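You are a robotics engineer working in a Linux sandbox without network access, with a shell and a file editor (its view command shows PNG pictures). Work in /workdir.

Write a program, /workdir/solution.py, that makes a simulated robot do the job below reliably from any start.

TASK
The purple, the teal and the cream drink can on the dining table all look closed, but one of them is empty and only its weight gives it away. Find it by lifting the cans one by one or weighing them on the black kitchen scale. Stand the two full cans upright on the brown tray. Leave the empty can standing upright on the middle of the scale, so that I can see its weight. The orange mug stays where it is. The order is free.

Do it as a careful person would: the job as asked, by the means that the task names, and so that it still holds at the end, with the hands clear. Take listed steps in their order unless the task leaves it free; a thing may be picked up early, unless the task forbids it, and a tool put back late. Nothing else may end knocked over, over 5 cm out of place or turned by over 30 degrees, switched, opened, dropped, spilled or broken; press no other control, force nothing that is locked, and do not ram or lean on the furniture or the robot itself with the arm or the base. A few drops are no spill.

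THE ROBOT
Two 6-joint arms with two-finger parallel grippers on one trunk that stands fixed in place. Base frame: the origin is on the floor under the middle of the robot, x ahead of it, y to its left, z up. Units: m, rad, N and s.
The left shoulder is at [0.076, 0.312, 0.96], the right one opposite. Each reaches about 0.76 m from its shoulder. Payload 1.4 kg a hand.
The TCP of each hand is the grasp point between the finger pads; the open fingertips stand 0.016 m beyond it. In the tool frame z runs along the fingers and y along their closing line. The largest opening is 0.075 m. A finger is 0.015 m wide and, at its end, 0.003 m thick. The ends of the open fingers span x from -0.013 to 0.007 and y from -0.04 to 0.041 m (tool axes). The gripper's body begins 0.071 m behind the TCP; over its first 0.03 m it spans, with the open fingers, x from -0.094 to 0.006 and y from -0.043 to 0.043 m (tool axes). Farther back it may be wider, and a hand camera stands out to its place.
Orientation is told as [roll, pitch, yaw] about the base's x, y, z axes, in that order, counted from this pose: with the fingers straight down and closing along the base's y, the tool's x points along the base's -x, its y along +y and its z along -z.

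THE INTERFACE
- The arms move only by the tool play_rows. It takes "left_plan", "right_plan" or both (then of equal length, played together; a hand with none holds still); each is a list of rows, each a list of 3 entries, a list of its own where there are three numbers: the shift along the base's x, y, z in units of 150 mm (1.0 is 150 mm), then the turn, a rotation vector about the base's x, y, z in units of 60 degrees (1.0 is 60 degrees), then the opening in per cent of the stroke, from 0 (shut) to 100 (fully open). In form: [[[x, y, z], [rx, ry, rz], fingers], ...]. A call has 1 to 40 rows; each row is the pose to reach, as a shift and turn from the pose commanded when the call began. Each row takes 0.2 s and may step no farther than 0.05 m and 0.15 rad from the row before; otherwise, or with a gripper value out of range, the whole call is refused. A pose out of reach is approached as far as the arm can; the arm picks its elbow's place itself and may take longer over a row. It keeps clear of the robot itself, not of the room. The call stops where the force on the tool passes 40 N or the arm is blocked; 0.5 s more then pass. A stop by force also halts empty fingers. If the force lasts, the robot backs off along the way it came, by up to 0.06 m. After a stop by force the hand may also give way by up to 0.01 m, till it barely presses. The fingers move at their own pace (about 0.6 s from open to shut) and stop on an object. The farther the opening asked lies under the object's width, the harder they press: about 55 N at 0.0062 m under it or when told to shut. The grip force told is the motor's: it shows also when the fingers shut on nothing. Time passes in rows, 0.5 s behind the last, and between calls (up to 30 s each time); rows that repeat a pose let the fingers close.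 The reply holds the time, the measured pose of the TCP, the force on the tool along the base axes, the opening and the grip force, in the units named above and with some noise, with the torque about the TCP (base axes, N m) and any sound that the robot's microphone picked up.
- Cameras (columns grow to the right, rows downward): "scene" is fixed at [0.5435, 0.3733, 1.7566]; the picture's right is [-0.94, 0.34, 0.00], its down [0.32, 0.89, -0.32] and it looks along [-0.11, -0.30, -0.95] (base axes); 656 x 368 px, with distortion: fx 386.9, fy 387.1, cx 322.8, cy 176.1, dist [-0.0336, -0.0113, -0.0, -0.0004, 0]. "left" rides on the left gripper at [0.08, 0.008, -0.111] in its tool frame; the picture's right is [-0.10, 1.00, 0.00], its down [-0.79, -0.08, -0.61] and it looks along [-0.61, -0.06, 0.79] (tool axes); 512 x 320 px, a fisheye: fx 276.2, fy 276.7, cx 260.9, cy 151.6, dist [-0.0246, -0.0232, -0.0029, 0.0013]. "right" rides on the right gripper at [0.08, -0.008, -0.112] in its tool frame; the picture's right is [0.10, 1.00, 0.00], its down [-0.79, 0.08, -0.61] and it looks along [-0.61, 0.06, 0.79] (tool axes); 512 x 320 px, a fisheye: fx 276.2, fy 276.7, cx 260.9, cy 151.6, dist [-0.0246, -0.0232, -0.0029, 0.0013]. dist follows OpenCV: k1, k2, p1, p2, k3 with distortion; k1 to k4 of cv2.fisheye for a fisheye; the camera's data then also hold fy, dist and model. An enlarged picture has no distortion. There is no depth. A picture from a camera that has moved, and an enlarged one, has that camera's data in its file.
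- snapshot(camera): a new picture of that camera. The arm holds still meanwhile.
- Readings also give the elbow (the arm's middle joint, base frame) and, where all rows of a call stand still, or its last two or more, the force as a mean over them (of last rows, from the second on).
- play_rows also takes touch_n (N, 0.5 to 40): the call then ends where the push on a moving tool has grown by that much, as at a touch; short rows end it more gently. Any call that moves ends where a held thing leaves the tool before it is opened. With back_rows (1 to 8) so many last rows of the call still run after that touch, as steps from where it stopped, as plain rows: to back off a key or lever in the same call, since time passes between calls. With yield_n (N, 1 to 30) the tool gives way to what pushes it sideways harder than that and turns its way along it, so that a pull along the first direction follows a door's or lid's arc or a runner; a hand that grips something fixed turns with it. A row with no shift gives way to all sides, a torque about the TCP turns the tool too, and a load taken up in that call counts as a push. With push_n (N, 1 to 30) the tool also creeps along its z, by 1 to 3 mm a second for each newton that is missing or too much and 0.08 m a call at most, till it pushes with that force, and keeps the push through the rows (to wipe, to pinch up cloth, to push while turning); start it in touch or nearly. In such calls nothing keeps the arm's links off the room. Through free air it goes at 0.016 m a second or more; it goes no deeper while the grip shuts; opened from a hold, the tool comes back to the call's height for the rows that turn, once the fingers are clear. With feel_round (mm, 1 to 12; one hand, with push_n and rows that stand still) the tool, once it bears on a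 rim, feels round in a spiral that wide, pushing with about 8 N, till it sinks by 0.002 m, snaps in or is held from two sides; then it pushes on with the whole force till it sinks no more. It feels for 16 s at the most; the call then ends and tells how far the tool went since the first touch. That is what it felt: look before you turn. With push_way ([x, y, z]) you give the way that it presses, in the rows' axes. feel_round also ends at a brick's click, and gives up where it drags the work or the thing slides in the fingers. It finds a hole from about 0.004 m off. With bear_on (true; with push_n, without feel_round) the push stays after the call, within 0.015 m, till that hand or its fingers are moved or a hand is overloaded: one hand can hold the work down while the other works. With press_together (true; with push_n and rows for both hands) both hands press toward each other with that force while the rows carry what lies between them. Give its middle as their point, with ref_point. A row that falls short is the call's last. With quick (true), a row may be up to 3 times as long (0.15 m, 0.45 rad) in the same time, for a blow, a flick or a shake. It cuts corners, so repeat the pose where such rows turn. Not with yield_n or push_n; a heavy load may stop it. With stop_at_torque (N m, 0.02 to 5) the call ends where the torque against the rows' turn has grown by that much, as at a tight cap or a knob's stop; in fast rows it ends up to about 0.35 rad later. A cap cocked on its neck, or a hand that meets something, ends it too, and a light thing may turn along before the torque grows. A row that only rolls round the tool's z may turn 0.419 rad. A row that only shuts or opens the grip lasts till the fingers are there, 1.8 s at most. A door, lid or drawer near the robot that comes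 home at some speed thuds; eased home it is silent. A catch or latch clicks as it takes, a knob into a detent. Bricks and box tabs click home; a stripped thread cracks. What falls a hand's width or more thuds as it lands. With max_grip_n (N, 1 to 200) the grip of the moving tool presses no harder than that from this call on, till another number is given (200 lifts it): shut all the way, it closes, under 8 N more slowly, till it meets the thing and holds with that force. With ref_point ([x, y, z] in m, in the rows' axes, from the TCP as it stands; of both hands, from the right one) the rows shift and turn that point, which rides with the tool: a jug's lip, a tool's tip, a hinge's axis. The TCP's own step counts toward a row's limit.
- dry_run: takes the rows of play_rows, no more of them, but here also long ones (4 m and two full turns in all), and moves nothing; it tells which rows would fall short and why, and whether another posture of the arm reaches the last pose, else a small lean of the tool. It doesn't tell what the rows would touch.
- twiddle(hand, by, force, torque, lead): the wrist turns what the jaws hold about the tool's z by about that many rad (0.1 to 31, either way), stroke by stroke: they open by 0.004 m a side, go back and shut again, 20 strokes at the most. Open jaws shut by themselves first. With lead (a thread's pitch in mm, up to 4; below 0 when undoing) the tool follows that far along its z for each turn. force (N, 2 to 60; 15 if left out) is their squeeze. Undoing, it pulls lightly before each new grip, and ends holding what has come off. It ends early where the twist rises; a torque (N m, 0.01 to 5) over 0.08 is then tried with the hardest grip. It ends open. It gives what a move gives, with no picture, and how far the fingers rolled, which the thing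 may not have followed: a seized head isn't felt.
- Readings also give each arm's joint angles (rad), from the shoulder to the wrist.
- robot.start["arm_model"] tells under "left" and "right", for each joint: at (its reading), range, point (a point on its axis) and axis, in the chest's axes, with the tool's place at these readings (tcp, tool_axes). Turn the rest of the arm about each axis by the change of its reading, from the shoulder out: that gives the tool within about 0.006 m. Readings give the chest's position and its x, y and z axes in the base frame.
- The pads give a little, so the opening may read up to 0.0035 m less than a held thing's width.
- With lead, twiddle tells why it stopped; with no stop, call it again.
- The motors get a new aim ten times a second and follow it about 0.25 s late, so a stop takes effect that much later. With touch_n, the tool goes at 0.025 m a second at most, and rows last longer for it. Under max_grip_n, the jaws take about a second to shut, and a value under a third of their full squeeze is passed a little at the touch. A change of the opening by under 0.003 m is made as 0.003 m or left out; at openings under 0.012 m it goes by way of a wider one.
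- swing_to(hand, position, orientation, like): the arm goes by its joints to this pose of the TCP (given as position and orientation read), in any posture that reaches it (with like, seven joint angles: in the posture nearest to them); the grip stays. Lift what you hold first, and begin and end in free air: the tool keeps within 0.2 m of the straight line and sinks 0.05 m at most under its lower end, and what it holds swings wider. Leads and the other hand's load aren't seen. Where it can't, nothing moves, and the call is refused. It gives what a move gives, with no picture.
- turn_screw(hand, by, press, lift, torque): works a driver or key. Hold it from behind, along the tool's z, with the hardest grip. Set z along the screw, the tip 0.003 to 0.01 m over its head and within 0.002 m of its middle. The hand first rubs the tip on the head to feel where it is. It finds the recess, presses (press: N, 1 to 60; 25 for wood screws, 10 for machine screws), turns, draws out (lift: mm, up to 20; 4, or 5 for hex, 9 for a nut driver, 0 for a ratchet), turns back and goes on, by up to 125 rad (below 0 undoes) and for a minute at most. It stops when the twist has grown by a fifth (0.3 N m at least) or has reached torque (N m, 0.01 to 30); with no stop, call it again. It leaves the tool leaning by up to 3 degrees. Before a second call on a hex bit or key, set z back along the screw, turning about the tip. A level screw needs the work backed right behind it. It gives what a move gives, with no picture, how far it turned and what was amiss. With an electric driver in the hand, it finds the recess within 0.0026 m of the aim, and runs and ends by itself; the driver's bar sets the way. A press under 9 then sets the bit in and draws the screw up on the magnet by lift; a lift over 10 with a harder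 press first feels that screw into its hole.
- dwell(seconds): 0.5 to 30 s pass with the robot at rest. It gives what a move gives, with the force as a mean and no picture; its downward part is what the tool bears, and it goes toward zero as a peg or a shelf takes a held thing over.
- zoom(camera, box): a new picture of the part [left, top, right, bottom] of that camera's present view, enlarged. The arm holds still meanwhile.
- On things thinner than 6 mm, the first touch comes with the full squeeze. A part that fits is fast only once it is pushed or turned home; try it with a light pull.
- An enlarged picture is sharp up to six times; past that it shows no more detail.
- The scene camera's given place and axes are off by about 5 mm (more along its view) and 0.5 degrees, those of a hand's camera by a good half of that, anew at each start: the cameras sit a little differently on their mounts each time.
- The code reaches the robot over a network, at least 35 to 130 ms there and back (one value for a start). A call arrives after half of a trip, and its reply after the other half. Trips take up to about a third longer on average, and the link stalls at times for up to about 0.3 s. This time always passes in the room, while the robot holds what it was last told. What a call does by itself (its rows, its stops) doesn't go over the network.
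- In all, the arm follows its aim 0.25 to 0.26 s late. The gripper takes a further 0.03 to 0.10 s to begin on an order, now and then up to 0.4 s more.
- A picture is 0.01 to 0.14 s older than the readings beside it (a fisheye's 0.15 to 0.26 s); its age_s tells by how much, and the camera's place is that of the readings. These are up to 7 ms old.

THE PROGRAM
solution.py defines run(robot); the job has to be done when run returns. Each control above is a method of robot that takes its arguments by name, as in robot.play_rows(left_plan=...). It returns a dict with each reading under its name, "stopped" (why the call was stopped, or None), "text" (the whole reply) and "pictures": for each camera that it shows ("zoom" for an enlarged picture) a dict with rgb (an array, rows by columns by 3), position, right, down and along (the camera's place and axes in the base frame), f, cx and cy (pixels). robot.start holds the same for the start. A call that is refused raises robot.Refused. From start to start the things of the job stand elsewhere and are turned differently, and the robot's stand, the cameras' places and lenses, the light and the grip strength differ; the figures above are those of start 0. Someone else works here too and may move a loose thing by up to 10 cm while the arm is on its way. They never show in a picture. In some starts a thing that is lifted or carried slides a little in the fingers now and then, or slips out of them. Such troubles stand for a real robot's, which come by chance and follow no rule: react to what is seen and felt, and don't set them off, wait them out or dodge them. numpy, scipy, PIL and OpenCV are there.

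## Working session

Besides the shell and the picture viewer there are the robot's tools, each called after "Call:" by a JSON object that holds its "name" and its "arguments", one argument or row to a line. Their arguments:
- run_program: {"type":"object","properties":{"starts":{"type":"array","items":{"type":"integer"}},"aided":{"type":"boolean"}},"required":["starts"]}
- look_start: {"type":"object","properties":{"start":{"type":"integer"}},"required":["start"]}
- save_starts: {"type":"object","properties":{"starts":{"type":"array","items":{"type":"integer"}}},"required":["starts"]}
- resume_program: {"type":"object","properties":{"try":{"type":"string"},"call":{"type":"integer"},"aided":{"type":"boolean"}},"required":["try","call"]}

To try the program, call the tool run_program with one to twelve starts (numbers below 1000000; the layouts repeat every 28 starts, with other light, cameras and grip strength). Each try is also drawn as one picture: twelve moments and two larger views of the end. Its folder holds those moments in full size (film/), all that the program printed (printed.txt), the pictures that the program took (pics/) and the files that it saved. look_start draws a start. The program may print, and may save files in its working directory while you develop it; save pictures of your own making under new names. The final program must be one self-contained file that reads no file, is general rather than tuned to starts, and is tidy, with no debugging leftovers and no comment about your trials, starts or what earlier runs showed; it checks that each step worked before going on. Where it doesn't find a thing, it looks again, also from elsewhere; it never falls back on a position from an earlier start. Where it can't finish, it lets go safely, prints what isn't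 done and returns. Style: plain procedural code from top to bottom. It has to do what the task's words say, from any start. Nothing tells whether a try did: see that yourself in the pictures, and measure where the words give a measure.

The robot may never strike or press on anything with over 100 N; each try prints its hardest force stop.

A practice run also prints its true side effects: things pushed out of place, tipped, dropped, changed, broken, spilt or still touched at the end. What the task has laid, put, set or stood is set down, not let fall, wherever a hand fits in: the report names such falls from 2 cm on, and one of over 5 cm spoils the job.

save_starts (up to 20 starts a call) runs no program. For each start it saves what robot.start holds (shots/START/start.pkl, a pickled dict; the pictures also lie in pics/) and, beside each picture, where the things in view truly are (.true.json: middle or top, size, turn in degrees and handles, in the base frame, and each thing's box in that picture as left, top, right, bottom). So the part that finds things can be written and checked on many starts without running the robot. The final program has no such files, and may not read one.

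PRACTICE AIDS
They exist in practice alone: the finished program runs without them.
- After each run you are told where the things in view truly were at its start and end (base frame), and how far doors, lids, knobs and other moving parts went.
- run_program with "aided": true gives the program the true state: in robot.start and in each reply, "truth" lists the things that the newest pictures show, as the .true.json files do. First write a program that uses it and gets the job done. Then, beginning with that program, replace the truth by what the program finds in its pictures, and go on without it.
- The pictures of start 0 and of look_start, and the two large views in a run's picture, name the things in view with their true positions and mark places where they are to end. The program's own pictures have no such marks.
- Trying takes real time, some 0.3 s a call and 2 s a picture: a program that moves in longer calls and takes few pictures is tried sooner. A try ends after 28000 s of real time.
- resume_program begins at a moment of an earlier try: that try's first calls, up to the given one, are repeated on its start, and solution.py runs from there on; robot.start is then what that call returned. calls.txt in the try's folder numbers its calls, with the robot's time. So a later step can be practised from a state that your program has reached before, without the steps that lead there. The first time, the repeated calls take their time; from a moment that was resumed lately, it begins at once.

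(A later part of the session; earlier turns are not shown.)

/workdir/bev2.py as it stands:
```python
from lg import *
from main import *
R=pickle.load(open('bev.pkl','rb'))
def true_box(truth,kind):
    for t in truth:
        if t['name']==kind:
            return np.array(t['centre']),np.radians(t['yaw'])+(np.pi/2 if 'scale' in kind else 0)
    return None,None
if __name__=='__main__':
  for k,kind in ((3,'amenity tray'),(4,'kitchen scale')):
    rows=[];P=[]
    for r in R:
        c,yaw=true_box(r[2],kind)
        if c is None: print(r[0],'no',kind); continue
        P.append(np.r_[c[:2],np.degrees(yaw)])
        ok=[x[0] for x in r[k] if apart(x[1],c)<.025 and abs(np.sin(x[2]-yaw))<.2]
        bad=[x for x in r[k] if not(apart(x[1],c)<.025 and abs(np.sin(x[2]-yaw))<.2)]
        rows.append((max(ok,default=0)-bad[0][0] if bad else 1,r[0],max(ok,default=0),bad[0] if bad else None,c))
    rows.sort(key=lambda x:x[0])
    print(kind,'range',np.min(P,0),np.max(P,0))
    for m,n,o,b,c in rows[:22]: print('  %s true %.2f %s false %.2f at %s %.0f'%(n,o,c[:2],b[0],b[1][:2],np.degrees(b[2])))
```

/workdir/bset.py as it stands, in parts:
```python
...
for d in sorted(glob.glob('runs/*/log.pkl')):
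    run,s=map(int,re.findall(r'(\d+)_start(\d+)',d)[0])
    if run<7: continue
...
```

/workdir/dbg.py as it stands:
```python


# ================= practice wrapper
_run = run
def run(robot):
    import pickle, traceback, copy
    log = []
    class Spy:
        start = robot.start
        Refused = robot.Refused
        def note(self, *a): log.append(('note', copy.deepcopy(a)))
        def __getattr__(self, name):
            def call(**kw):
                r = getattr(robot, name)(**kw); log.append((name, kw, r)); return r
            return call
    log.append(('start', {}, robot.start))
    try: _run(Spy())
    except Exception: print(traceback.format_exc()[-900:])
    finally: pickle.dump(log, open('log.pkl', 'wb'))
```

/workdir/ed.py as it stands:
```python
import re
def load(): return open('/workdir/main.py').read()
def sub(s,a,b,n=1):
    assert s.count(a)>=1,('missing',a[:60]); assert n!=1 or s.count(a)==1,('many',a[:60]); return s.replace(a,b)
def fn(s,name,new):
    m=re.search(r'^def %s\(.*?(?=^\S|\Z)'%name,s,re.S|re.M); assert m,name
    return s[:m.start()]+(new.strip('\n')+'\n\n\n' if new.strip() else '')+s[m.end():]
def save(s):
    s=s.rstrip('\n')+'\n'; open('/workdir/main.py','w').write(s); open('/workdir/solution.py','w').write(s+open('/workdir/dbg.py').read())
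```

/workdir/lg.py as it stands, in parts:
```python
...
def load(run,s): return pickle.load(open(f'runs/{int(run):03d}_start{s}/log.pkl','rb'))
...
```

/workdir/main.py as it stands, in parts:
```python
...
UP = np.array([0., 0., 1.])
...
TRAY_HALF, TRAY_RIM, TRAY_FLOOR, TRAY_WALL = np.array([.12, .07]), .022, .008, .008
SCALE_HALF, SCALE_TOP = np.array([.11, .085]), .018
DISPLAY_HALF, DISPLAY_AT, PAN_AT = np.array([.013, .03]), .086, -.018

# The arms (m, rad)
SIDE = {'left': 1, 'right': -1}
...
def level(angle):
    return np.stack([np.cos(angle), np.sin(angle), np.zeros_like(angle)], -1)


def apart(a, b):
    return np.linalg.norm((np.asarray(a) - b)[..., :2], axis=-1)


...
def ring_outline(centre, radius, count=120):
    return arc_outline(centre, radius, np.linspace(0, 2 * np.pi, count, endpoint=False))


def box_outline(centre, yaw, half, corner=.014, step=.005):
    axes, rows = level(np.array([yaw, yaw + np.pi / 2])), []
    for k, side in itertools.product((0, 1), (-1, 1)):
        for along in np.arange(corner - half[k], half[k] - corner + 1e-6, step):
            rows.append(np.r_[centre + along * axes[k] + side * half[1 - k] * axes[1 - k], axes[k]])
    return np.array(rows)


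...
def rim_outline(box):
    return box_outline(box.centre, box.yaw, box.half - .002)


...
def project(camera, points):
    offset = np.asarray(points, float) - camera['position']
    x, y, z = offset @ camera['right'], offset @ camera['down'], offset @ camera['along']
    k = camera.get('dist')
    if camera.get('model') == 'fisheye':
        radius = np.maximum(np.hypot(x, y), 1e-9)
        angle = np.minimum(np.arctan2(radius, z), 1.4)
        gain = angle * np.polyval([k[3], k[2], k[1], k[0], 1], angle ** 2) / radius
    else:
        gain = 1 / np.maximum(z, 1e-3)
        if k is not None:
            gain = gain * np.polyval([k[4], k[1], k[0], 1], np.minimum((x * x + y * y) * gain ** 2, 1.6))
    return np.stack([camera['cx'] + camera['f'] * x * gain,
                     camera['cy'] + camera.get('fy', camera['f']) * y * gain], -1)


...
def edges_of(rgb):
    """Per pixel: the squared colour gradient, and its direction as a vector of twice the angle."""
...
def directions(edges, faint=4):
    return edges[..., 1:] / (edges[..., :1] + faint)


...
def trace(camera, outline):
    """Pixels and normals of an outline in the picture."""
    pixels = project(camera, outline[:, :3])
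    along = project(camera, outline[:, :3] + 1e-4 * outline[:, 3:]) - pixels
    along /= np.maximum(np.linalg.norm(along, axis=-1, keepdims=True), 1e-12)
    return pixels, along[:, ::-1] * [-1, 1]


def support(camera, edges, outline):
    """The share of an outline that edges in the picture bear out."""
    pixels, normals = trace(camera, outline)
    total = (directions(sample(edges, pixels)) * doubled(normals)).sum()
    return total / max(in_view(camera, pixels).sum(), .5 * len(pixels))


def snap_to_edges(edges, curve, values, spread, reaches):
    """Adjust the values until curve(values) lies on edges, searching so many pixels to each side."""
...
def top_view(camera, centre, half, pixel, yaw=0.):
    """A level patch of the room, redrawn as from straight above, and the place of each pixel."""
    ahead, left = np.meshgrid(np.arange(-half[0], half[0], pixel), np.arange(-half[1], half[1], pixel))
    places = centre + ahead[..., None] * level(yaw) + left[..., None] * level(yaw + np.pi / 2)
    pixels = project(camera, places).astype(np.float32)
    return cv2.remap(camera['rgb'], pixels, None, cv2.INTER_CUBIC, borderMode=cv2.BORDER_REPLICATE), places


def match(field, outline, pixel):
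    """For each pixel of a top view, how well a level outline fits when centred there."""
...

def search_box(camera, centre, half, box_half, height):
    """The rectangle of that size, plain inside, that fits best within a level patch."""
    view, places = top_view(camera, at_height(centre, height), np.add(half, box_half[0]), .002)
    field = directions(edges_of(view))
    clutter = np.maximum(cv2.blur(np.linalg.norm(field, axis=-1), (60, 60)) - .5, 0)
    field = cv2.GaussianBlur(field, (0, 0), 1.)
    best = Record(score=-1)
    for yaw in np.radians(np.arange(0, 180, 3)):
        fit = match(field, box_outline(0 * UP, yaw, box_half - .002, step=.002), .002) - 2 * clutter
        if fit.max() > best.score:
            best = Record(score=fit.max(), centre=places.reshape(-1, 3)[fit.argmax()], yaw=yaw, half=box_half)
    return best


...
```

Call:
{"name": "run_program", "arguments": {
  "starts": [1047,22,1012,93,1024,1025,29,1040,68,1038,1055,64],
  "aided": true
}}

```text
start 1047: the program ran to its end; ended at 16 s after 12 calls; force stops 0; side effects: none; picture: runs/018_start1047/film.png
truly, at the start (base frame, m): drink can middle [0.33, 0.115, 0.808], turned -107.0 degrees; amenity tray middle [0.65, 0.165, 0.758], turned -164.0 degrees; drink can middle [0.306, -0.124, 0.808], turned -111.0 degrees; empty can middle [0.403, -0.095, 0.808], turned 180.0 degrees; kitchen scale pan top [0.58, -0.131, 0.765], turned 180.0 degrees; kitchen scale tare button middle [0.525, -0.027, 0.766], slid to -0.0 (shut 0.0, open 0.002); kitchen scale middle [0.58, -0.113, 0.756], turned 180.0 degrees
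truly, at the end (base frame, m): drink can middle [0.33, 0.115, 0.808], turned -107.0 degrees; amenity tray middle [0.65, 0.165, 0.758], turned -164.0 degrees; drink can middle [0.306, -0.124, 0.808], turned -111.0 degrees; empty can middle [0.403, -0.095, 0.808], turned 180.0 degrees; kitchen scale pan top [0.58, -0.131, 0.765], turned 180.0 degrees
truly, parts that move: kitchen scale tare button slides from 0 (shut) to 2 (open) mm: -0 at the start, -0 to -0 on the way, -0 at the end

start 22: the program ran to its end; ended at 14 s after 12 calls; force stops 0; side effects: none; picture: runs/018_start22/film.png
truly, at the start (base frame, m): drink can middle [0.347, 0.104, 0.808], turned 33.0 degrees; amenity tray middle [0.606, 0.166, 0.758], turned -26.0 degrees; drink can middle [0.324, -0.167, 0.808], turned 63.0 degrees; empty can middle [0.387, -0.011, 0.808], turned 147.0 degrees; kitchen scale pan top [0.58, -0.131, 0.765], turned 180.0 degrees; kitchen scale tare button middle [0.525, -0.027, 0.766], slid to -0.0 (shut 0.0, open 0.002); kitchen scale middle [0.58, -0.113, 0.756], turned 180.0 degrees
truly, at the end (base frame, m): drink can middle [0.347, 0.104, 0.808], turned 33.0 degrees; amenity tray middle [0.606, 0.166, 0.758], turned -26.0 degrees; drink can middle [0.324, -0.167, 0.808], turned 63.0 degrees; empty can middle [0.387, -0.011, 0.808], turned 147.0 degrees; kitchen scale pan top [0.58, -0.131, 0.765], turned 180.0 degrees
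truly, parts that move: kitchen scale tare button slides from 0 (shut) to 2 (open) mm: -0 at the start, -0 to -0 on the way, -0 at the end

start 1012: the program ran to its end; ended at 15 s after 12 calls; force stops 0; side effects: none; picture: runs/018_start1012/film.png
truly, at the start (base frame, m): drink can middle [0.312, 0.199, 0.808], turned -51.0 degrees; amenity tray middle [0.649, 0.163, 0.758], turned 170.0 degrees; drink can middle [0.32, -0.05, 0.808], turned -89.0 degrees; empty can middle [0.415, 0.027, 0.808], turned -66.0 degrees; kitchen scale pan top [0.58, -0.081, 0.765], turned 180.0 degrees; kitchen scale tare button middle [0.525, 0.023, 0.766], slid to -0.0 (shut 0.0, open 0.002); kitchen scale middle [0.58, -0.063, 0.756], turned 180.0 degrees
truly, at the end (base frame, m): drink can middle [0.312, 0.199, 0.808], turned -51.0 degrees; amenity tray middle [0.649, 0.163, 0.758], turned 170.0 degrees; drink can middle [0.32, -0.05, 0.808], turned -89.0 degrees; empty can middle [0.415, 0.027, 0.808], turned -66.0 degrees; kitchen scale pan top [0.58, -0.081, 0.765], turned 180.0 degrees
truly, parts that move: kitchen scale tare button slides from 0 (shut) to 2 (open) mm: -0 at the start, -0 to -0 on the way, -0 at the end

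start 93: the program ran to its end; ended at 15 s after 12 calls; force stops 0; side effects: none; picture: runs/018_start93/film.png
truly, at the start (base frame, m): drink can middle [0.33, 0.172, 0.808], turned -89.0 degrees; amenity tray middle [0.73, 0.136, 0.758], turned -174.0 degrees; drink can middle [0.431, -0.055, 0.808], turned -122.0 degrees; empty can middle [0.326, 0.057, 0.808], turned 14.0 degrees; kitchen scale pan top [0.58, -0.131, 0.765], turned 180.0 degrees; kitchen scale tare button middle [0.525, -0.027, 0.766], slid to -0.0 (shut 0.0, open 0.002); kitchen scale middle [0.58, -0.113, 0.756], turned 180.0 degrees
truly, at the end (base frame, m): drink can middle [0.33, 0.172, 0.808], turned -89.0 degrees; amenity tray middle [0.73, 0.136, 0.758], turned -174.0 degrees; drink can middle [0.431, -0.055, 0.808], turned -122.0 degrees; empty can middle [0.326, 0.057, 0.808], turned 14.0 degrees; kitchen scale pan top [0.58, -0.131, 0.765], turned 180.0 degrees
truly, parts that move: kitchen scale tare button slides from 0 (shut) to 2 (open) mm: -0 at the start, -0 to -0 on the way, -0 at the end

start 1024: the program ran to its end; ended at 16 s after 12 calls; force stops 0; side effects: none; picture: runs/018_start1024/film.png
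truly, at the start (base frame, m): drink can middle [0.334, 0.085, 0.808], turned -34.0 degrees; amenity tray middle [0.608, 0.11, 0.758], turned -7.0 degrees; drink can middle [0.307, -0.111, 0.808], turned -97.0 degrees; empty can middle [0.425, -0.081, 0.808], turned 13.0 degrees; kitchen scale pan top [0.58, -0.181, 0.765], turned 180.0 degrees; kitchen scale tare button middle [0.525, -0.077, 0.766], slid to -0.0 (shut 0.0, open 0.002); kitchen scale middle [0.58, -0.163, 0.756], turned 180.0 degrees
truly, at the end (base frame, m): drink can middle [0.334, 0.085, 0.808], turned -34.0 degrees; amenity tray middle [0.608, 0.11, 0.758], turned -7.0 degrees; drink can middle [0.307, -0.111, 0.808], turned -97.0 degrees; empty can middle [0.425, -0.081, 0.808], turned 13.0 degrees; kitchen scale pan top [0.58, -0.181, 0.765], turned 180.0 degrees
truly, parts that move: kitchen scale tare button slides from 0 (shut) to 2 (open) mm: -0 at the start, -0 to -0 on the way, -0 at the end

start 1025: the program ran to its end; ended at 15 s after 12 calls; force stops 0; side effects: none; picture: runs/018_start1025/film.png
truly, at the start (base frame, m): drink can middle [0.349, 0.185, 0.808], turned -149.0 degrees; amenity tray middle [0.608, 0.202, 0.758], turned 32.0 degrees; drink can middle [0.338, -0.04, 0.808], turned -76.0 degrees; empty can middle [0.433, 0.022, 0.808], turned 80.0 degrees; kitchen scale pan top [0.58, -0.081, 0.765], turned 180.0 degrees; kitchen scale tare button middle [0.525, 0.023, 0.766], slid to -0.0 (shut 0.0, open 0.002); kitchen scale middle [0.58, -0.063, 0.756], turned 180.0 degrees
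truly, at the end (base frame, m): drink can middle [0.349, 0.185, 0.808], turned -149.0 degrees; amenity tray middle [0.608, 0.202, 0.758], turned 32.0 degrees; drink can middle [0.338, -0.04, 0.808], turned -76.0 degrees; empty can middle [0.433, 0.022, 0.808], turned 80.0 degrees; kitchen scale pan top [0.58, -0.081, 0.765], turned 180.0 degrees
truly, parts that move: kitchen scale tare button slides from 0 (shut) to 2 (open) mm: -0 at the start, -0 to -0 on the way, -0 at the end

start 29: the program ran to its end; ended at 15 s after 12 calls; force stops 0; side effects: none; picture: runs/018_start29/film.png
truly, at the start (base frame, m): drink can middle [0.367, 0.144, 0.808], turned 137.0 degrees; amenity tray middle [0.698, 0.111, 0.758], turned -176.0 degrees; drink can middle [0.36, -0.101, 0.808], turned -168.0 degrees; empty can middle [0.395, 0.021, 0.808], turned 94.0 degrees; kitchen scale pan top [0.63, -0.181, 0.765], turned 180.0 degrees; kitchen scale tare button middle [0.575, -0.077, 0.766], slid to -0.0 (shut 0.0, open 0.002); kitchen scale middle [0.63, -0.163, 0.756], turned 180.0 degrees
truly, at the end (base frame, m): drink can middle [0.367, 0.144, 0.808], turned 137.0 degrees; amenity tray middle [0.698, 0.111, 0.758], turned -176.0 degrees; drink can middle [0.36, -0.101, 0.808], turned -168.0 degrees; empty can middle [0.395, 0.021, 0.808], turned 94.0 degrees; kitchen scale pan top [0.63, -0.181, 0.765], turned 180.0 degrees
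truly, parts that move: kitchen scale tare button slides from 0 (shut) to 2 (open) mm: -0 at the start, -0 to -0 on the way, -0 at the end

start 1040: the program ran to its end; ended at 15 s after 12 calls; force stops 0; side effects: none; picture: runs/018_start1040/film.png
truly, at the start (base frame, m): drink can middle [0.312, 0.199, 0.808], turned -51.0 degrees; amenity tray middle [0.649, 0.163, 0.758], turned 170.0 degrees; drink can middle [0.32, -0.05, 0.808], turned -89.0 degrees; empty can middle [0.415, 0.027, 0.808], turned -66.0 degrees; kitchen scale pan top [0.58, -0.081, 0.765], turned 180.0 degrees; kitchen scale tare button middle [0.525, 0.023, 0.766], slid to -0.0 (shut 0.0, open 0.002); kitchen scale middle [0.58, -0.063, 0.756], turned 180.0 degrees
truly, at the end (base frame, m): drink can middle [0.312, 0.199, 0.808], turned -51.0 degrees; amenity tray middle [0.649, 0.163, 0.758], turned 170.0 degrees; drink can middle [0.32, -0.05, 0.808], turned -89.0 degrees; empty can middle [0.415, 0.027, 0.808], turned -66.0 degrees; kitchen scale pan top [0.58, -0.081, 0.765], turned 180.0 degrees
truly, parts that move: kitchen scale tare button slides from 0 (shut) to 2 (open) mm: -0 at the start, -0 to -0 on the way, -0 at the end

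start 68: the program ran to its end; ended at 17 s after 12 calls; force stops 0; side effects: none; picture: runs/018_start68/film.png
truly, at the start (base frame, m): drink can middle [0.383, 0.151, 0.808], turned -104.0 degrees; amenity tray middle [0.608, 0.191, 0.758], turned 15.0 degrees; drink can middle [0.356, -0.04, 0.808], turned -118.0 degrees; empty can middle [0.4, 0.057, 0.808], turned 180.0 degrees; kitchen scale pan top [0.58, -0.081, 0.765], turned 180.0 degrees; kitchen scale tare button middle [0.525, 0.023, 0.766], slid to -0.0 (shut 0.0, open 0.002); kitchen scale middle [0.58, -0.063, 0.756], turned 180.0 degrees
truly, at the end (base frame, m): drink can middle [0.383, 0.151, 0.808], turned -104.0 degrees; amenity tray middle [0.608, 0.191, 0.758], turned 15.0 degrees; drink can middle [0.356, -0.04, 0.808], turned -118.0 degrees; empty can middle [0.4, 0.057, 0.808], turned 180.0 degrees; kitchen scale pan top [0.58, -0.081, 0.765], turned 180.0 degrees
truly, parts that move: kitchen scale tare button slides from 0 (shut) to 2 (open) mm: -0 at the start, -0 to -0 on the way, -0 at the end

start 1038: the program ran to its end; ended at 14 s after 12 calls; force stops 0; side effects: none; picture: runs/018_start1038/film.png
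truly, at the start (base frame, m): drink can middle [0.438, 0.14, 0.808], turned -50.0 degrees; amenity tray middle [0.685, 0.1, 0.758], turned 16.0 degrees; drink can middle [0.471, -0.103, 0.808], turned 12.0 degrees; empty can middle [0.422, 0.007, 0.808], turned 130.0 degrees; kitchen scale pan top [0.63, -0.181, 0.765], turned 180.0 degrees; kitchen scale tare button middle [0.575, -0.077, 0.766], slid to -0.0 (shut 0.0, open 0.002)
truly, at the end (base frame, m): drink can middle [0.438, 0.14, 0.808], turned -50.0 degrees; amenity tray middle [0.685, 0.1, 0.758], turned 16.0 degrees; drink can middle [0.471, -0.103, 0.808], turned 12.0 degrees; empty can middle [0.422, 0.007, 0.808], turned 130.0 degrees; kitchen scale pan top [0.63, -0.181, 0.765], turned 180.0 degrees
truly, parts that move: kitchen scale tare button slides from 0 (shut) to 2 (open) mm: -0 at the start, -0 to -0 on the way, -0 at the end

start 1055: the program ran to its end; ended at 16 s after 12 calls; force stops 0; side effects: none; picture: runs/018_start1055/film.png
truly, at the start (base frame, m): drink can middle [0.387, 0.234, 0.808], turned -25.0 degrees; amenity tray middle [0.631, 0.192, 0.758], turned 10.0 degrees; drink can middle [0.429, -0.088, 0.808], turned 151.0 degrees; empty can middle [0.33, 0.103, 0.808], turned 107.0 degrees; kitchen scale pan top [0.58, -0.081, 0.765], turned 180.0 degrees; kitchen scale tare button middle [0.525, 0.023, 0.766], slid to -0.0 (shut 0.0, open 0.002); kitchen scale middle [0.58, -0.063, 0.756], turned 180.0 degrees
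truly, at the end (base frame, m): drink can middle [0.387, 0.234, 0.808], turned -25.0 degrees; amenity tray middle [0.631, 0.192, 0.758], turned 10.0 degrees; drink can middle [0.429, -0.088, 0.808], turned 151.0 degrees; empty can middle [0.33, 0.103, 0.808], turned 107.0 degrees; kitchen scale pan top [0.58, -0.081, 0.765], turned 180.0 degrees
truly, parts that move: kitchen scale tare button slides from 0 (shut) to 2 (open) mm: -0 at the start, -0 to -0 on the way, -0 at the end

start 64: the program ran to its end; ended at 15 s after 12 calls; force stops 0; side effects: none; picture: runs/018_start64/film.png
truly, at the start (base frame, m): drink can middle [0.337, 0.153, 0.808], turned 161.0 degrees; amenity tray middle [0.547, 0.137, 0.758], turned 1.0 degrees; drink can middle [0.352, -0.206, 0.808], turned 106.0 degrees; empty can middle [0.407, -0.071, 0.808], turned -8.0 degrees; kitchen scale pan top [0.58, -0.181, 0.765], turned 180.0 degrees; kitchen scale tare button middle [0.525, -0.077, 0.766], slid to -0.0 (shut 0.0, open 0.002); kitchen scale middle [0.58, -0.163, 0.756], turned 180.0 degrees
truly, at the end (base frame, m): drink can middle [0.337, 0.153, 0.808], turned 161.0 degrees; amenity tray middle [0.547, 0.137, 0.758], turned 1.0 degrees; drink can middle [0.352, -0.206, 0.808], turned 106.0 degrees; empty can middle [0.407, -0.071, 0.808], turned -8.0 degrees; kitchen scale pan top [0.58, -0.181, 0.765], turned 180.0 degrees
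truly, parts that move: kitchen scale tare button slides from 0 (shut) to 2 (open) mm: -0 at the start, -0 to -0 on the way, -0 at the end
```

```bash
cd /workdir && cat > cset.py <<'E'
from lg import *
from main import *
from bev2 import true_box
import re
def cands(runs):
    out=[]
    for run in runs:
        for d in sorted(glob.glob('runs/%03d_*/log.pkl'%run)):
            s=int(re.findall(r'start(\d+)',d)[0]); L=pickle.load(open(d,'rb'))
            T=[t for e in L if e[0]!='note' for t in e[2].get('truth',[])]
            tray=[t for t in T if t['name']=='amenity tray'][0]; pan=[t for t in T if t['name']=='kitchen scale pan'][0]
            tb={'tray':(np.array(tray['centre']),np.radians(tray['yaw'])),'scale':(np.add(pan['top'],[0,.018,0]),np.pi/2)}
            for e in L:
                if e[0]=='note' and e[1][0]=='cand':
                    _,kind,c,cam=e[1]; p,y=tb[kind]
                    out.append(Record(s=s,kind=kind,score=c[0],centre=c[1],yaw=c[2],cam=cam,true=bool(apart(c[1],p)<.025 and abs(np.sin(c[2]-y))<.2),p=p,y=y))
    return out
if __name__=='__main__':
    C=cands([18]); tiles=[]
    for c in C:
        if c.kind=='tray' and (c.true or c.score>.6):
            v,_=top_view(c.cam,c.centre,TRAY_HALF+.02,.001,c.yaw); v=v[:180,:280,::-1].copy()
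            cv2.putText(v,'%d %.2f %s'%(c.s,c.score,'T' if c.true else 'F'),(3,12),0,.45,(0,255,0),1); tiles.append(v)
    print(len(tiles)); tiles=tiles[:30]
    while len(tiles)%5: tiles.append(0*tiles[0])
    cv2.imwrite('/tmp/c.png',np.vstack([np.hstack(tiles[i:i+5]) for i in range(0,len(tiles),5)]))
E
python cset.py
```

```text
22
```

View /tmp/c.png

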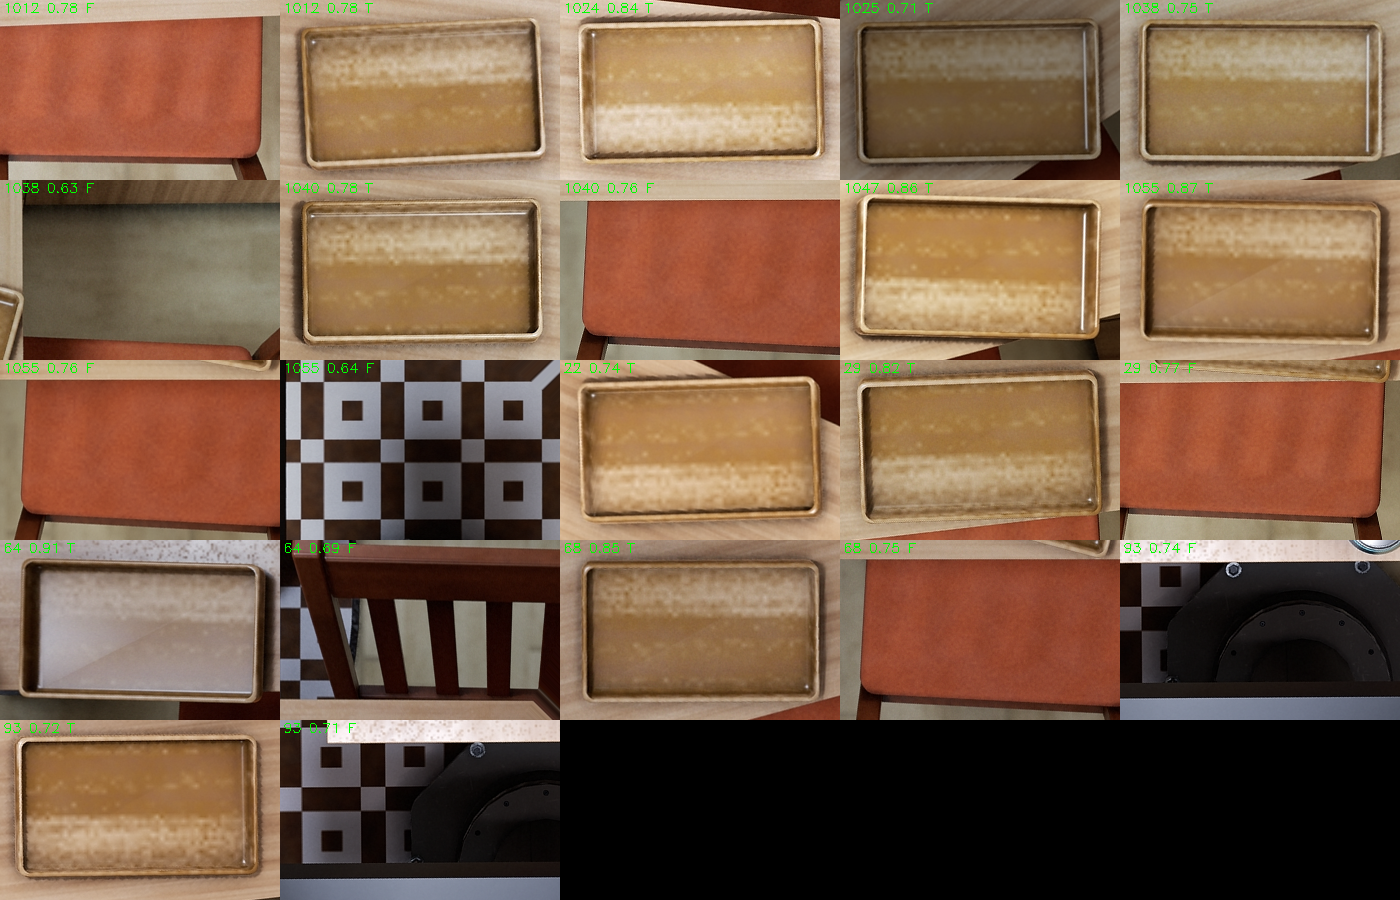

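```bash
cd /workdir && cat > cs2.py <<'E'
from cset import *
C=cands([18])
for kind,half in (('tray',TRAY_HALF),('scale',SCALE_HALF)):
    acc=[];tiles=[]
    for c in C:
        if c.kind==kind and c.true:
            ed=edges_of(c.cam['rgb'])
            v=snap_to_edges(ed,lambda v:trace(c.cam,box_outline(c.centre+np.r_[v[:2],0],c.yaw+v[2],half-.002)),[0,0,0],np.array([.004,.004,.05]),(8,6,4,3))
            yaw=c.yaw+v[2]
            if kind=='scale' and np.sin(yaw)<0: yaw+=np.pi
            view,pl=top_view(c.cam,c.centre+np.r_[v[:2],0],half+.012,.0004,yaw)
            e=edges_of(view); acc.append(np.linalg.norm(directions(e),axis=-1))
            print(kind,c.s,'px %.2f'%(1e3*np.linalg.norm(c.centre-c.cam['position'])/c.cam['f']),mm(v[:2]),'%.1f'%np.degrees(v[2]),'yaw err %.1f'%np.degrees(np.arcsin(np.sin(2*(yaw-c.y)))/2))
    a=np.mean(acc,0); cv2.imwrite(f'/tmp/{kind}.png',np.uint8(255*a))
    h,w=a.shape
    print('across',[(round((i-h/2)*.4,1),round(float(x),2)) for i,x in enumerate(a[:,w//2-100:w//2+100].mean(1)) if abs(abs(i-h/2)*.0004-half[1]+.003)<.007 and i%2==0])
    print('along',[(round((i-w/2)*.4,1),round(float(x),2)) for i,x in enumerate(a[h//2-60:h//2+60].mean(0)) if abs(abs(i-w/2)*.0004-half[0]+.003)<.007 and i%2==0])
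a=cv2.imread('/tmp/tray.png');b=cv2.imread('/tmp/scale.png');H=max(len(a),len(b))
cv2.imwrite('/tmp/c.png',np.hstack([np.pad(x,((0,H-len(x)),(0,0),(0,0))) for x in (a,b)]))
E
python cs2.py
```

```text
tray 1012 px 0.82   -1   -1 -1.3 yaw err 2.7
tray 1024 px 0.95    1    1 -1.1 yaw err -0.1
tray 1025 px 1.08   -1   -0 0.7 yaw err 1.7
tray 1038 px 1.04    2    3 0.3 yaw err -0.7
tray 1040 px 0.85   -0   -1 -0.7 yaw err 0.3
tray 1047 px 0.98   -1   -2 1.3 yaw err 0.3
tray 1055 px 0.95    1    1 1.2 yaw err 0.2
tray 22 px 0.92    0    1 0.5 yaw err 2.5
tray 29 px 0.82    1    1 -2.0 yaw err 0.0
tray 64 px 0.86    0    0 -0.2 yaw err -1.2
tray 68 px 0.89    0   -1 -0.2 yaw err -0.2
tray 93 px 0.90   -1   -3 -0.7 yaw err -0.7
across [(-73.2, 0.46), (-72.4, 0.54), (-71.6, 0.54), (-70.8, 0.47), (-70.0, 0.55), (-69.2, 0.65), (-68.4, 0.78), (-67.6, 0.79), (-66.8, 0.66), (-66.0, 0.58), (-65.2, 0.53), (-64.4, 0.58), (-63.6, 0.58), (-62.8, 0.53), (-62.0, 0.46), (-61.2, 0.43), (-60.4, 0.41), (60.4, 0.37), (61.2, 0.43), (62.0, 0.5), (62.8, 0.55), (63.6, 0.57), (64.4, 0.56), (65.2, 0.59), (66.0, 0.59), (66.8, 0.71), (67.6, 0.75), (68.4, 0.76), (69.2, 0.69), (70.0, 0.57), (70.8, 0.5), (71.6, 0.57), (72.4, 0.55), (73.2, 0.51)]
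along [(-123.2, 0.4), (-122.4, 0.48), (-121.6, 0.58), (-120.8, 0.66), (-120.0, 0.6), (-119.2, 0.63), (-118.4, 0.85), (-117.6, 0.9), (-116.8, 0.81), (-116.0, 0.57), (-115.2, 0.52), (-114.4, 0.57), (-113.6, 0.58), (-112.8, 0.52), (-112.0, 0.41), (-111.2, 0.33), (-110.4, 0.3), (110.4, 0.3), (111.2, 0.31), (112.0, 0.34), (112.8, 0.4), (113.6, 0.49), (114.4, 0.64), (115.2, 0.67), (116.0, 0.74), (116.8, 0.79), (117.6, 0.86), (118.4, 0.81), (119.2, 0.71), (120.0, 0.54), (120.8, 0.47), (121.6, 0.45), (122.4, 0.39), (123.2, 0.39)]
scale 1012 px 0.87   -1   -1 0.6 yaw err 0.6
scale 1024 px 0.81    2    1 -0.1 yaw err -0.1
scale 1025 px 0.77    1    0 -0.1 yaw err -0.1
scale 1038 px 0.85    1   -3 -0.3 yaw err -0.3
scale 1040 px 0.89   -1    1 -0.2 yaw err -0.2
scale 1047 px 0.75    1   -3 0.1 yaw err 0.1
scale 1055 px 0.79   -1    0 -0.1 yaw err -0.1
scale 22 px 0.64   -0   -1 0.3 yaw err 0.3
scale 29 px 0.87   -1    1 -0.5 yaw err -0.5
scale 64 px 0.71   -0    1 0.0 yaw err 0.0
scale 68 px 0.90    0   -1 0.1 yaw err 0.1
scale 93 px 0.91    1   -1 -0.5 yaw err -0.5
across [(-88.2, 0.26), (-87.4, 0.35), (-86.6, 0.51), (-85.8, 0.54), (-85.0, 0.54), (-84.2, 0.65), (-83.4, 0.68), (-82.6, 0.59), (-81.8, 0.44), (-81.0, 0.19), (-80.2, 0.11), (-79.4, 0.11), (-78.6, 0.11), (-77.8, 0.11), (-77.0, 0.11), (-76.2, 0.11), (-75.4, 0.11), (75.8, 0.11), (76.6, 0.11), (77.4, 0.11), (78.2, 0.11), (79.0, 0.11), (79.8, 0.16), (80.6, 0.36), (81.4, 0.35), (82.2, 0.55), (83.0, 0.75), (83.8, 0.76), (84.6, 0.68), (85.4, 0.56), (86.2, 0.52), (87.0, 0.47), (87.8, 0.36), (88.6, 0.29)]
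along [(-113.2, 0.41), (-112.4, 0.48), (-111.6, 0.49), (-110.8, 0.5), (-110.0, 0.56), (-109.2, 0.64), (-108.4, 0.76), (-107.6, 0.61), (-106.8, 0.44), (-106.0, 0.25), (-105.2, 0.15), (-104.4, 0.14), (-103.6, 0.14), (-102.8, 0.13), (-102.0, 0.13), (-101.2, 0.12), (-100.4, 0.11), (100.4, 0.33), (101.2, 0.19), (102.0, 0.13), (102.8, 0.1), (103.6, 0.11), (104.4, 0.11), (105.2, 0.12), (106.0, 0.17), (106.8, 0.39), (107.6, 0.6), (108.4, 0.69), (109.2, 0.76), (110.0, 0.59), (110.8, 0.52), (111.6, 0.53), (112.4, 0.41), (113.2, 0.46)]
```

View /tmp/c.png

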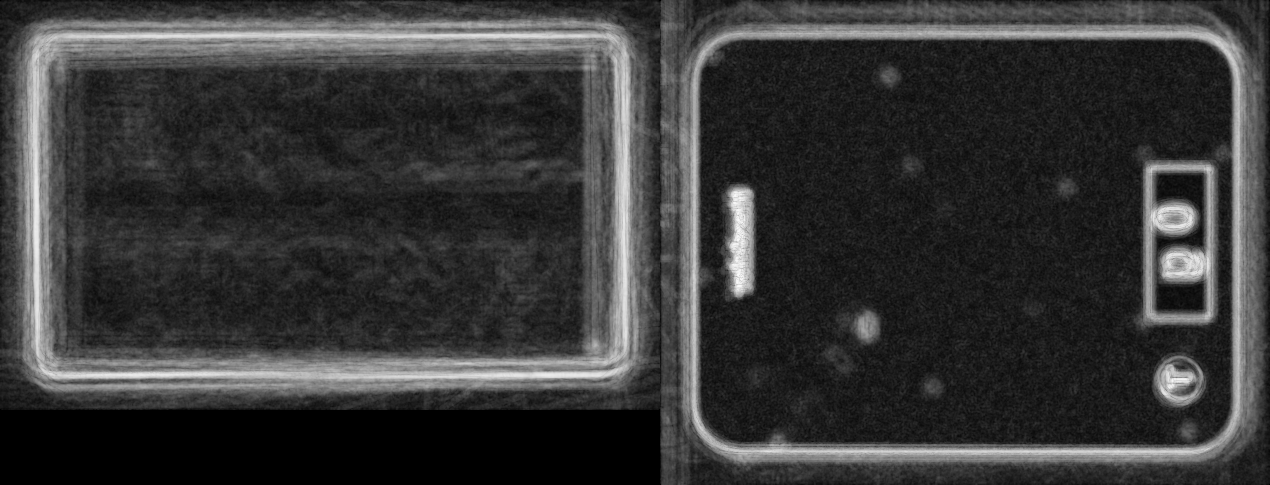

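```bash
cd /workdir && cat > cs3.py <<'E'
from cset import *
import sys
C=cands([int(x) for x in sys.argv[1:]])
def close(c,half):
    ed=edges_of(c.cam['rgb'])
    def rim(v): return box_outline(c.centre+np.r_[v[:2],0],c.yaw+v[2],half-.002)
    v=snap_to_edges(ed,lambda v:trace(c.cam,rim(v)),[0,0,0],np.array([.004,.004,.05]),(6,4,3,2))
    o=rim(v); n=[int((2*h-.004-.028+1e-6)/.005)+1 for h in half]
    parts=np.split(o,np.cumsum([n[0],n[0],n[1]]))
    return v,[support(c.cam,ed,p) for p in parts]
def details(c,centre,yaw):
    out=[]
    for y in (yaw,yaw+np.pi):
        view,_=top_view(c.cam,centre+DISPLAY_AT*level(y),DISPLAY_HALF+.01,.0007,y)
        d=match(cv2.GaussianBlur(directions(edges_of(view)),(0,0),1.),box_outline(0*UP,0.,DISPLAY_HALF,corner=.002,step=.0007),.0007).max()
        view,_=top_view(c.cam,centre+DISPLAY_AT*level(y)+.055*level(y+np.pi/2),(.017,.017),.0007,y)
        b=match(cv2.GaussianBlur(directions(edges_of(view)),(0,0),1.),ring_outline(0*UP,.009),.0007).max()
        out.append((d,b))
    return np.array(out)
for kind,half in (('tray',TRAY_HALF),('scale',SCALE_HALF)):
  for tr in (True,False):
    rows=[]
    for c in C:
        if c.kind==kind and c.true==tr:
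            v,s=close(c,half); t=''
            if kind=='scale':
                yaw=c.yaw+v[2]
                if np.sin(yaw)<0: yaw+=np.pi
                t=str(np.round(details(c,c.centre+np.r_[v[:2],0],yaw).ravel(),2))
            rows.append((min(s),'%s %s %d coarse %.2f sides %s %s'%(kind,tr,c.s,c.score,np.round(s,2),t)))
    rows.sort(key=lambda r:r[0] if tr else -r[0])
    for r in rows[:12 if tr else 6]: print(r[1])
E
python cs3.py 18
```

```text
tray True 1024 coarse 0.84 sides [0.98 0.98 0.94 0.7 ] 
tray True 1012 coarse 0.78 sides [0.76 0.85 0.93 0.89] 
tray True 1025 coarse 0.71 sides [0.79 0.89 0.93 0.91] 
tray True 29 coarse 0.82 sides [0.97 0.81 0.98 0.97] 
tray True 1040 coarse 0.78 sides [0.83 0.97 0.98 0.97] 
tray True 22 coarse 0.74 sides [0.91 0.87 0.87 0.9 ] 
tray True 1055 coarse 0.87 sides [0.87 0.94 0.95 0.97] 
tray True 1047 coarse 0.86 sides [0.98 0.97 0.95 0.89] 
tray True 64 coarse 0.91 sides [0.91 0.93 0.94 0.89] 
tray True 68 coarse 0.85 sides [0.89 0.93 0.9  0.97] 
tray True 1038 coarse 0.75 sides [0.96 0.98 0.93 0.95] 
tray True 93 coarse 0.72 sides [0.98 0.95 0.98 0.95] 
tray False 29 coarse 0.59 sides [0.77 0.86 0.32 0.16] 
tray False 68 coarse 0.53 sides [0.12 0.98 0.28 0.96] 
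tray False 1040 coarse 0.52 sides [0.1  0.87 0.96 0.35] 
tray False 1055 coarse 0.58 sides [0.89 0.06 0.92 0.17] 
tray False 1012 coarse 0.54 sides [0.95 0.57 0.04 0.04] 
tray False 93 coarse 0.74 sides [0.97 0.99 0.9  0.01] 
scale True 29 coarse 0.92 sides [ 0.    0.98 -0.04  0.99] [0.81 0.63 0.2  0.03]
scale True 1024 coarse 0.92 sides [ 0.74  0.96 -0.03  0.94] [0.8  0.62 0.21 0.04]
scale True 1025 coarse 0.90 sides [ 0.93  0.57 -0.01  0.86] [0.81 0.53 0.21 0.01]
scale True 1012 coarse 0.94 sides [0.11 0.97 0.98 0.56] [0.85 0.62 0.33 0.04]
scale True 1038 coarse 0.92 sides [0.98 0.81 0.14 0.91] [0.84 0.57 0.21 0.04]
scale True 1040 coarse 0.94 sides [0.2  0.99 0.87 0.99] [0.82 0.63 0.19 0.03]
scale True 1055 coarse 0.86 sides [0.22 0.96 0.66 0.98] [0.86 0.65 0.22 0.02]
scale True 93 coarse 0.94 sides [0.97 0.95 0.98 0.47] [0.82 0.59 0.32 0.02]
scale True 64 coarse 0.87 sides [0.54 0.97 0.96 0.99] [0.25 0.89 0.21 0.02]
scale True 1047 coarse 0.95 sides [0.99 0.97 0.73 0.93] [0.84 0.57 0.21 0.02]
scale True 22 coarse 0.95 sides [0.98 0.96 0.98 0.85] [0.84 0.54 0.33 0.02]
scale True 68 coarse 0.94 sides [0.91 0.96 0.97 0.97] [0.82 0.55 0.27 0.05]
scale False 1025 coarse 0.59 sides [0.94 0.92 0.94 0.94] [0.54 0.42 0.53 0.16]
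scale False 93 coarse 0.60 sides [0.48 0.99 0.22 0.37] [0.13 0.12 0.22 0.18]
scale False 68 coarse 0.57 sides [0.21 0.94 0.98 0.21] [0.24 0.06 0.27 0.09]
scale False 93 coarse 0.59 sides [0.87 0.16 0.86 0.7 ] [0.29 0.28 0.09 0.07]
scale False 1055 coarse 0.71 sides [0.99 0.81 0.48 0.14] [0.07 0.01 0.35 0.03]
scale False 64 coarse 0.62 sides [0.84 0.67 0.94 0.04] [0.03 0.04 0.34 0.3 ]
```

```bash
cd /workdir && cp main.py exp/main_run14.py && cat > e10.py <<'E'
from ed import *
s=load()
s=sub(s,"DISPLAY_HALF, DISPLAY_AT, PAN_AT = np.array([.013, .03]), .086, -.018\n",
"DISPLAY_HALF, DISPLAY_AT, PAN_AT = np.array([.013, .03]), .086, -.018\nBUTTON_R, BUTTON_BESIDE = .009, .055\n")
s=fn(s,'box_outline','''
def box_sides(centre, yaw, half, corner=.014, step=.005):
    axes, sides = level(np.array([yaw, yaw + np.pi / 2])), []
    for k, side in itertools.product((0, 1), (-1, 1)):
        points = centre + np.arange(corner - half[k], half[k] - corner + 1e-6, step)[:, None] * axes[k]
        sides.append(np.hstack([points + side * half[1 - k] * axes[1 - k], 0 * points + axes[k]]))
    return sides


def box_outline(centre, yaw, half, corner=.014, step=.005):
    return np.vstack(box_sides(centre, yaw, half, corner, step))
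''')
s=fn(s,'search_box','''
def search_boxes(camera, centre, half, box_half):
    """Rectangles of that size, plain inside, within a level patch, best first."""
    view, places = top_view(camera, centre, np.add(half, box_half[0]), .002)
    field = directions(edges_of(view))
    clutter = np.maximum(cv2.blur(np.linalg.norm(field, axis=-1), (60, 60)) - .5, 0)
    field = cv2.GaussianBlur(field, (0, 0), 1.)
    yaws = np.radians(np.arange(0, 180, 3))
    fits = np.dstack([match(field, box_outline(0 * UP, yaw, box_half - .002, step=.002), .002) for yaw in yaws])
    fit = fits.max(-1) - 2 * clutter
    peaks = (fit == cv2.dilate(fit, np.ones((21, 21)))) & (fit > .5)
    boxes = [Record(score=score, centre=place, yaw=yaw, half=box_half)
             for score, place, yaw in zip(fit[peaks], places[peaks], yaws[fits[peaks].argmax(-1)])]
    return sorted(boxes, key=lambda box: -box.score)[:4]


def snap_box(camera, edges, box):
    """The box, shifted and turned a little so that its rim lies on edges."""
    def moved(change):
        return Record(centre=box.centre + np.r_[change[:2], 0], yaw=box.yaw + change[2], half=box.half)

    return moved(snap_to_edges(edges, lambda change: trace(camera, rim_outline(moved(change))),
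                               [0, 0, 0], np.array([.004, .004, .05]), (6, 4, 3, 2)))


def as_tray(camera, guess):
    """The tray, if a close picture shows all four sides of its rim there; else None."""
    edges = edges_of(camera['rgb'])
    tray = snap_box(camera, edges, guess)
    weakest_side = min(support(camera, edges, side) for side in box_sides(tray.centre, tray.yaw, tray.half - .002))
    camera.get('log', []).append(weakest_side)
    return tray if weakest_side > .4 else None


def as_scale(camera, guess):
    """The scale, its first axis toward the display, if a close picture shows display and button there; else None."""
    box = snap_box(camera, edges_of(camera['rgb']), guess)
    frame = box_outline(0 * UP, 0., DISPLAY_HALF, corner=.002, step=.001)
    panel = np.vstack([frame, ring_outline(np.array([0, BUTTON_BESIDE, 0]), BUTTON_R, len(frame))])
    fits = []
    for yaw in (box.yaw, box.yaw + np.pi):
        view, places = top_view(camera, box.centre + DISPLAY_AT * level(yaw), (.022, .072), .0007, yaw)
        fit = match(cv2.GaussianBlur(directions(edges_of(view)), (0, 0), 1.), panel, .0007)
        fit *= apart(places, places.mean((0, 1))) < .009
        fits.append((fit.max(), yaw, places.reshape(-1, 3)[fit.argmax()] - DISPLAY_AT * level(yaw)))
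    camera.get('log', []).append([f[0] for f in fits])
    best, yaw, centre = max(fits, key=lambda item: item[0])
    return Record(centre=centre, yaw=yaw, half=box.half) if best > .4 else None
''')
open('/tmp/m.py','w').write(s)
E
python e10.py && cat > cs4.py <<'E'
from cset import *
import sys
sys.path.insert(0,'/tmp'); import m
C=cands([int(x) for x in sys.argv[1:]])
for kind,half,f in (('tray',TRAY_HALF,m.as_tray),('scale',SCALE_HALF,m.as_scale)):
  for tr in (True,False):
    rows=[]
    for c in C:
        if c.kind==kind and c.true==tr:
            cam=dict(c.cam,log=[]); b=f(cam,Record(centre=c.centre,yaw=c.yaw,half=half)); v=cam['log'][0]
            rows.append((np.max(v),'%d:%s%s'%(c.s,np.round(v,2),'' if b is None else ' (%s | %s yaw %.0f)'%(mm(b.centre[:2]-c.p[:2]),mm(c.centre[:2]-c.p[:2]),np.degrees(b.yaw)))))
    rows.sort(key=lambda r:r[0] if tr else -r[0])
    print(kind,tr)
    for r in rows[:12 if tr else 5]: print('  ',r[1])
E
python cs4.py 18
```

```text
tray True
   1024:0.7 (   4   -3 |    4   -4 yaw 173)
   1012:0.76 (   0   -2 |    1   -1 yaw 173)
   1025:0.79 (  -1    8 |    0    8 yaw 34)
   29:0.81 (  -1   10 |   -2    9 yaw 4)
   1040:0.83 (  -1    4 |   -1    5 yaw 170)
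   22:0.87 (  -2    3 |   -2    2 yaw 156)
   1055:0.87 (   3   -5 |    1   -6 yaw 10)
   1047:0.89 (   2    8 |    2    9 yaw 16)
   64:0.89 (   1   -5 |    1   -5 yaw -0)
   68:0.89 (  -8   -6 |   -8   -5 yaw 15)
   1038:0.93 (   2    8 |    3    6 yaw 15)
   93:0.95 (   5    6 |    6    8 yaw 5)
tray False
   29:0.16
   68:0.12
   1040:0.1
   1055:0.06
   1012:0.04
scale True
   64:[0.47 0.08] (  -1   -5 |    0   -5 yaw 90)
   1025:[0.67 0.06] (  -2    5 |   -2    7 yaw 90)
   1038:[0.68 0.08] (   2    5 |    2    7 yaw 90)
   1024:[0.69 0.06] (   4   -7 |    4   -5 yaw 90)
   22:[0.69 0.08] (   4    3 |    4    5 yaw 90)
   68:[0.69 0.06] (  -7   -1 |   -8    1 yaw 90)
   1047:[0.7  0.05] (   5    5 |    4    7 yaw 90)
   29:[0.72 0.05] (  -6    7 |   -6    7 yaw 90)
   1040:[0.72 0.06] (  -4    8 |   -4    7 yaw 90)
   93:[0.72 0.09] (   2    5 |    2    5 yaw 90)
   1012:[0.75 0.09] (   1   -2 |    0   -3 yaw 91)
   1055:[0.76 0.07] (  -0   -2 |    0   -1 yaw 90)
scale False
   1040:[0.18 0.22]
   29:[0.21 0.02]
   1055:[0.1  0.19]
   29:[0.04 0.19]
   1047:[0.01 0.18]
```

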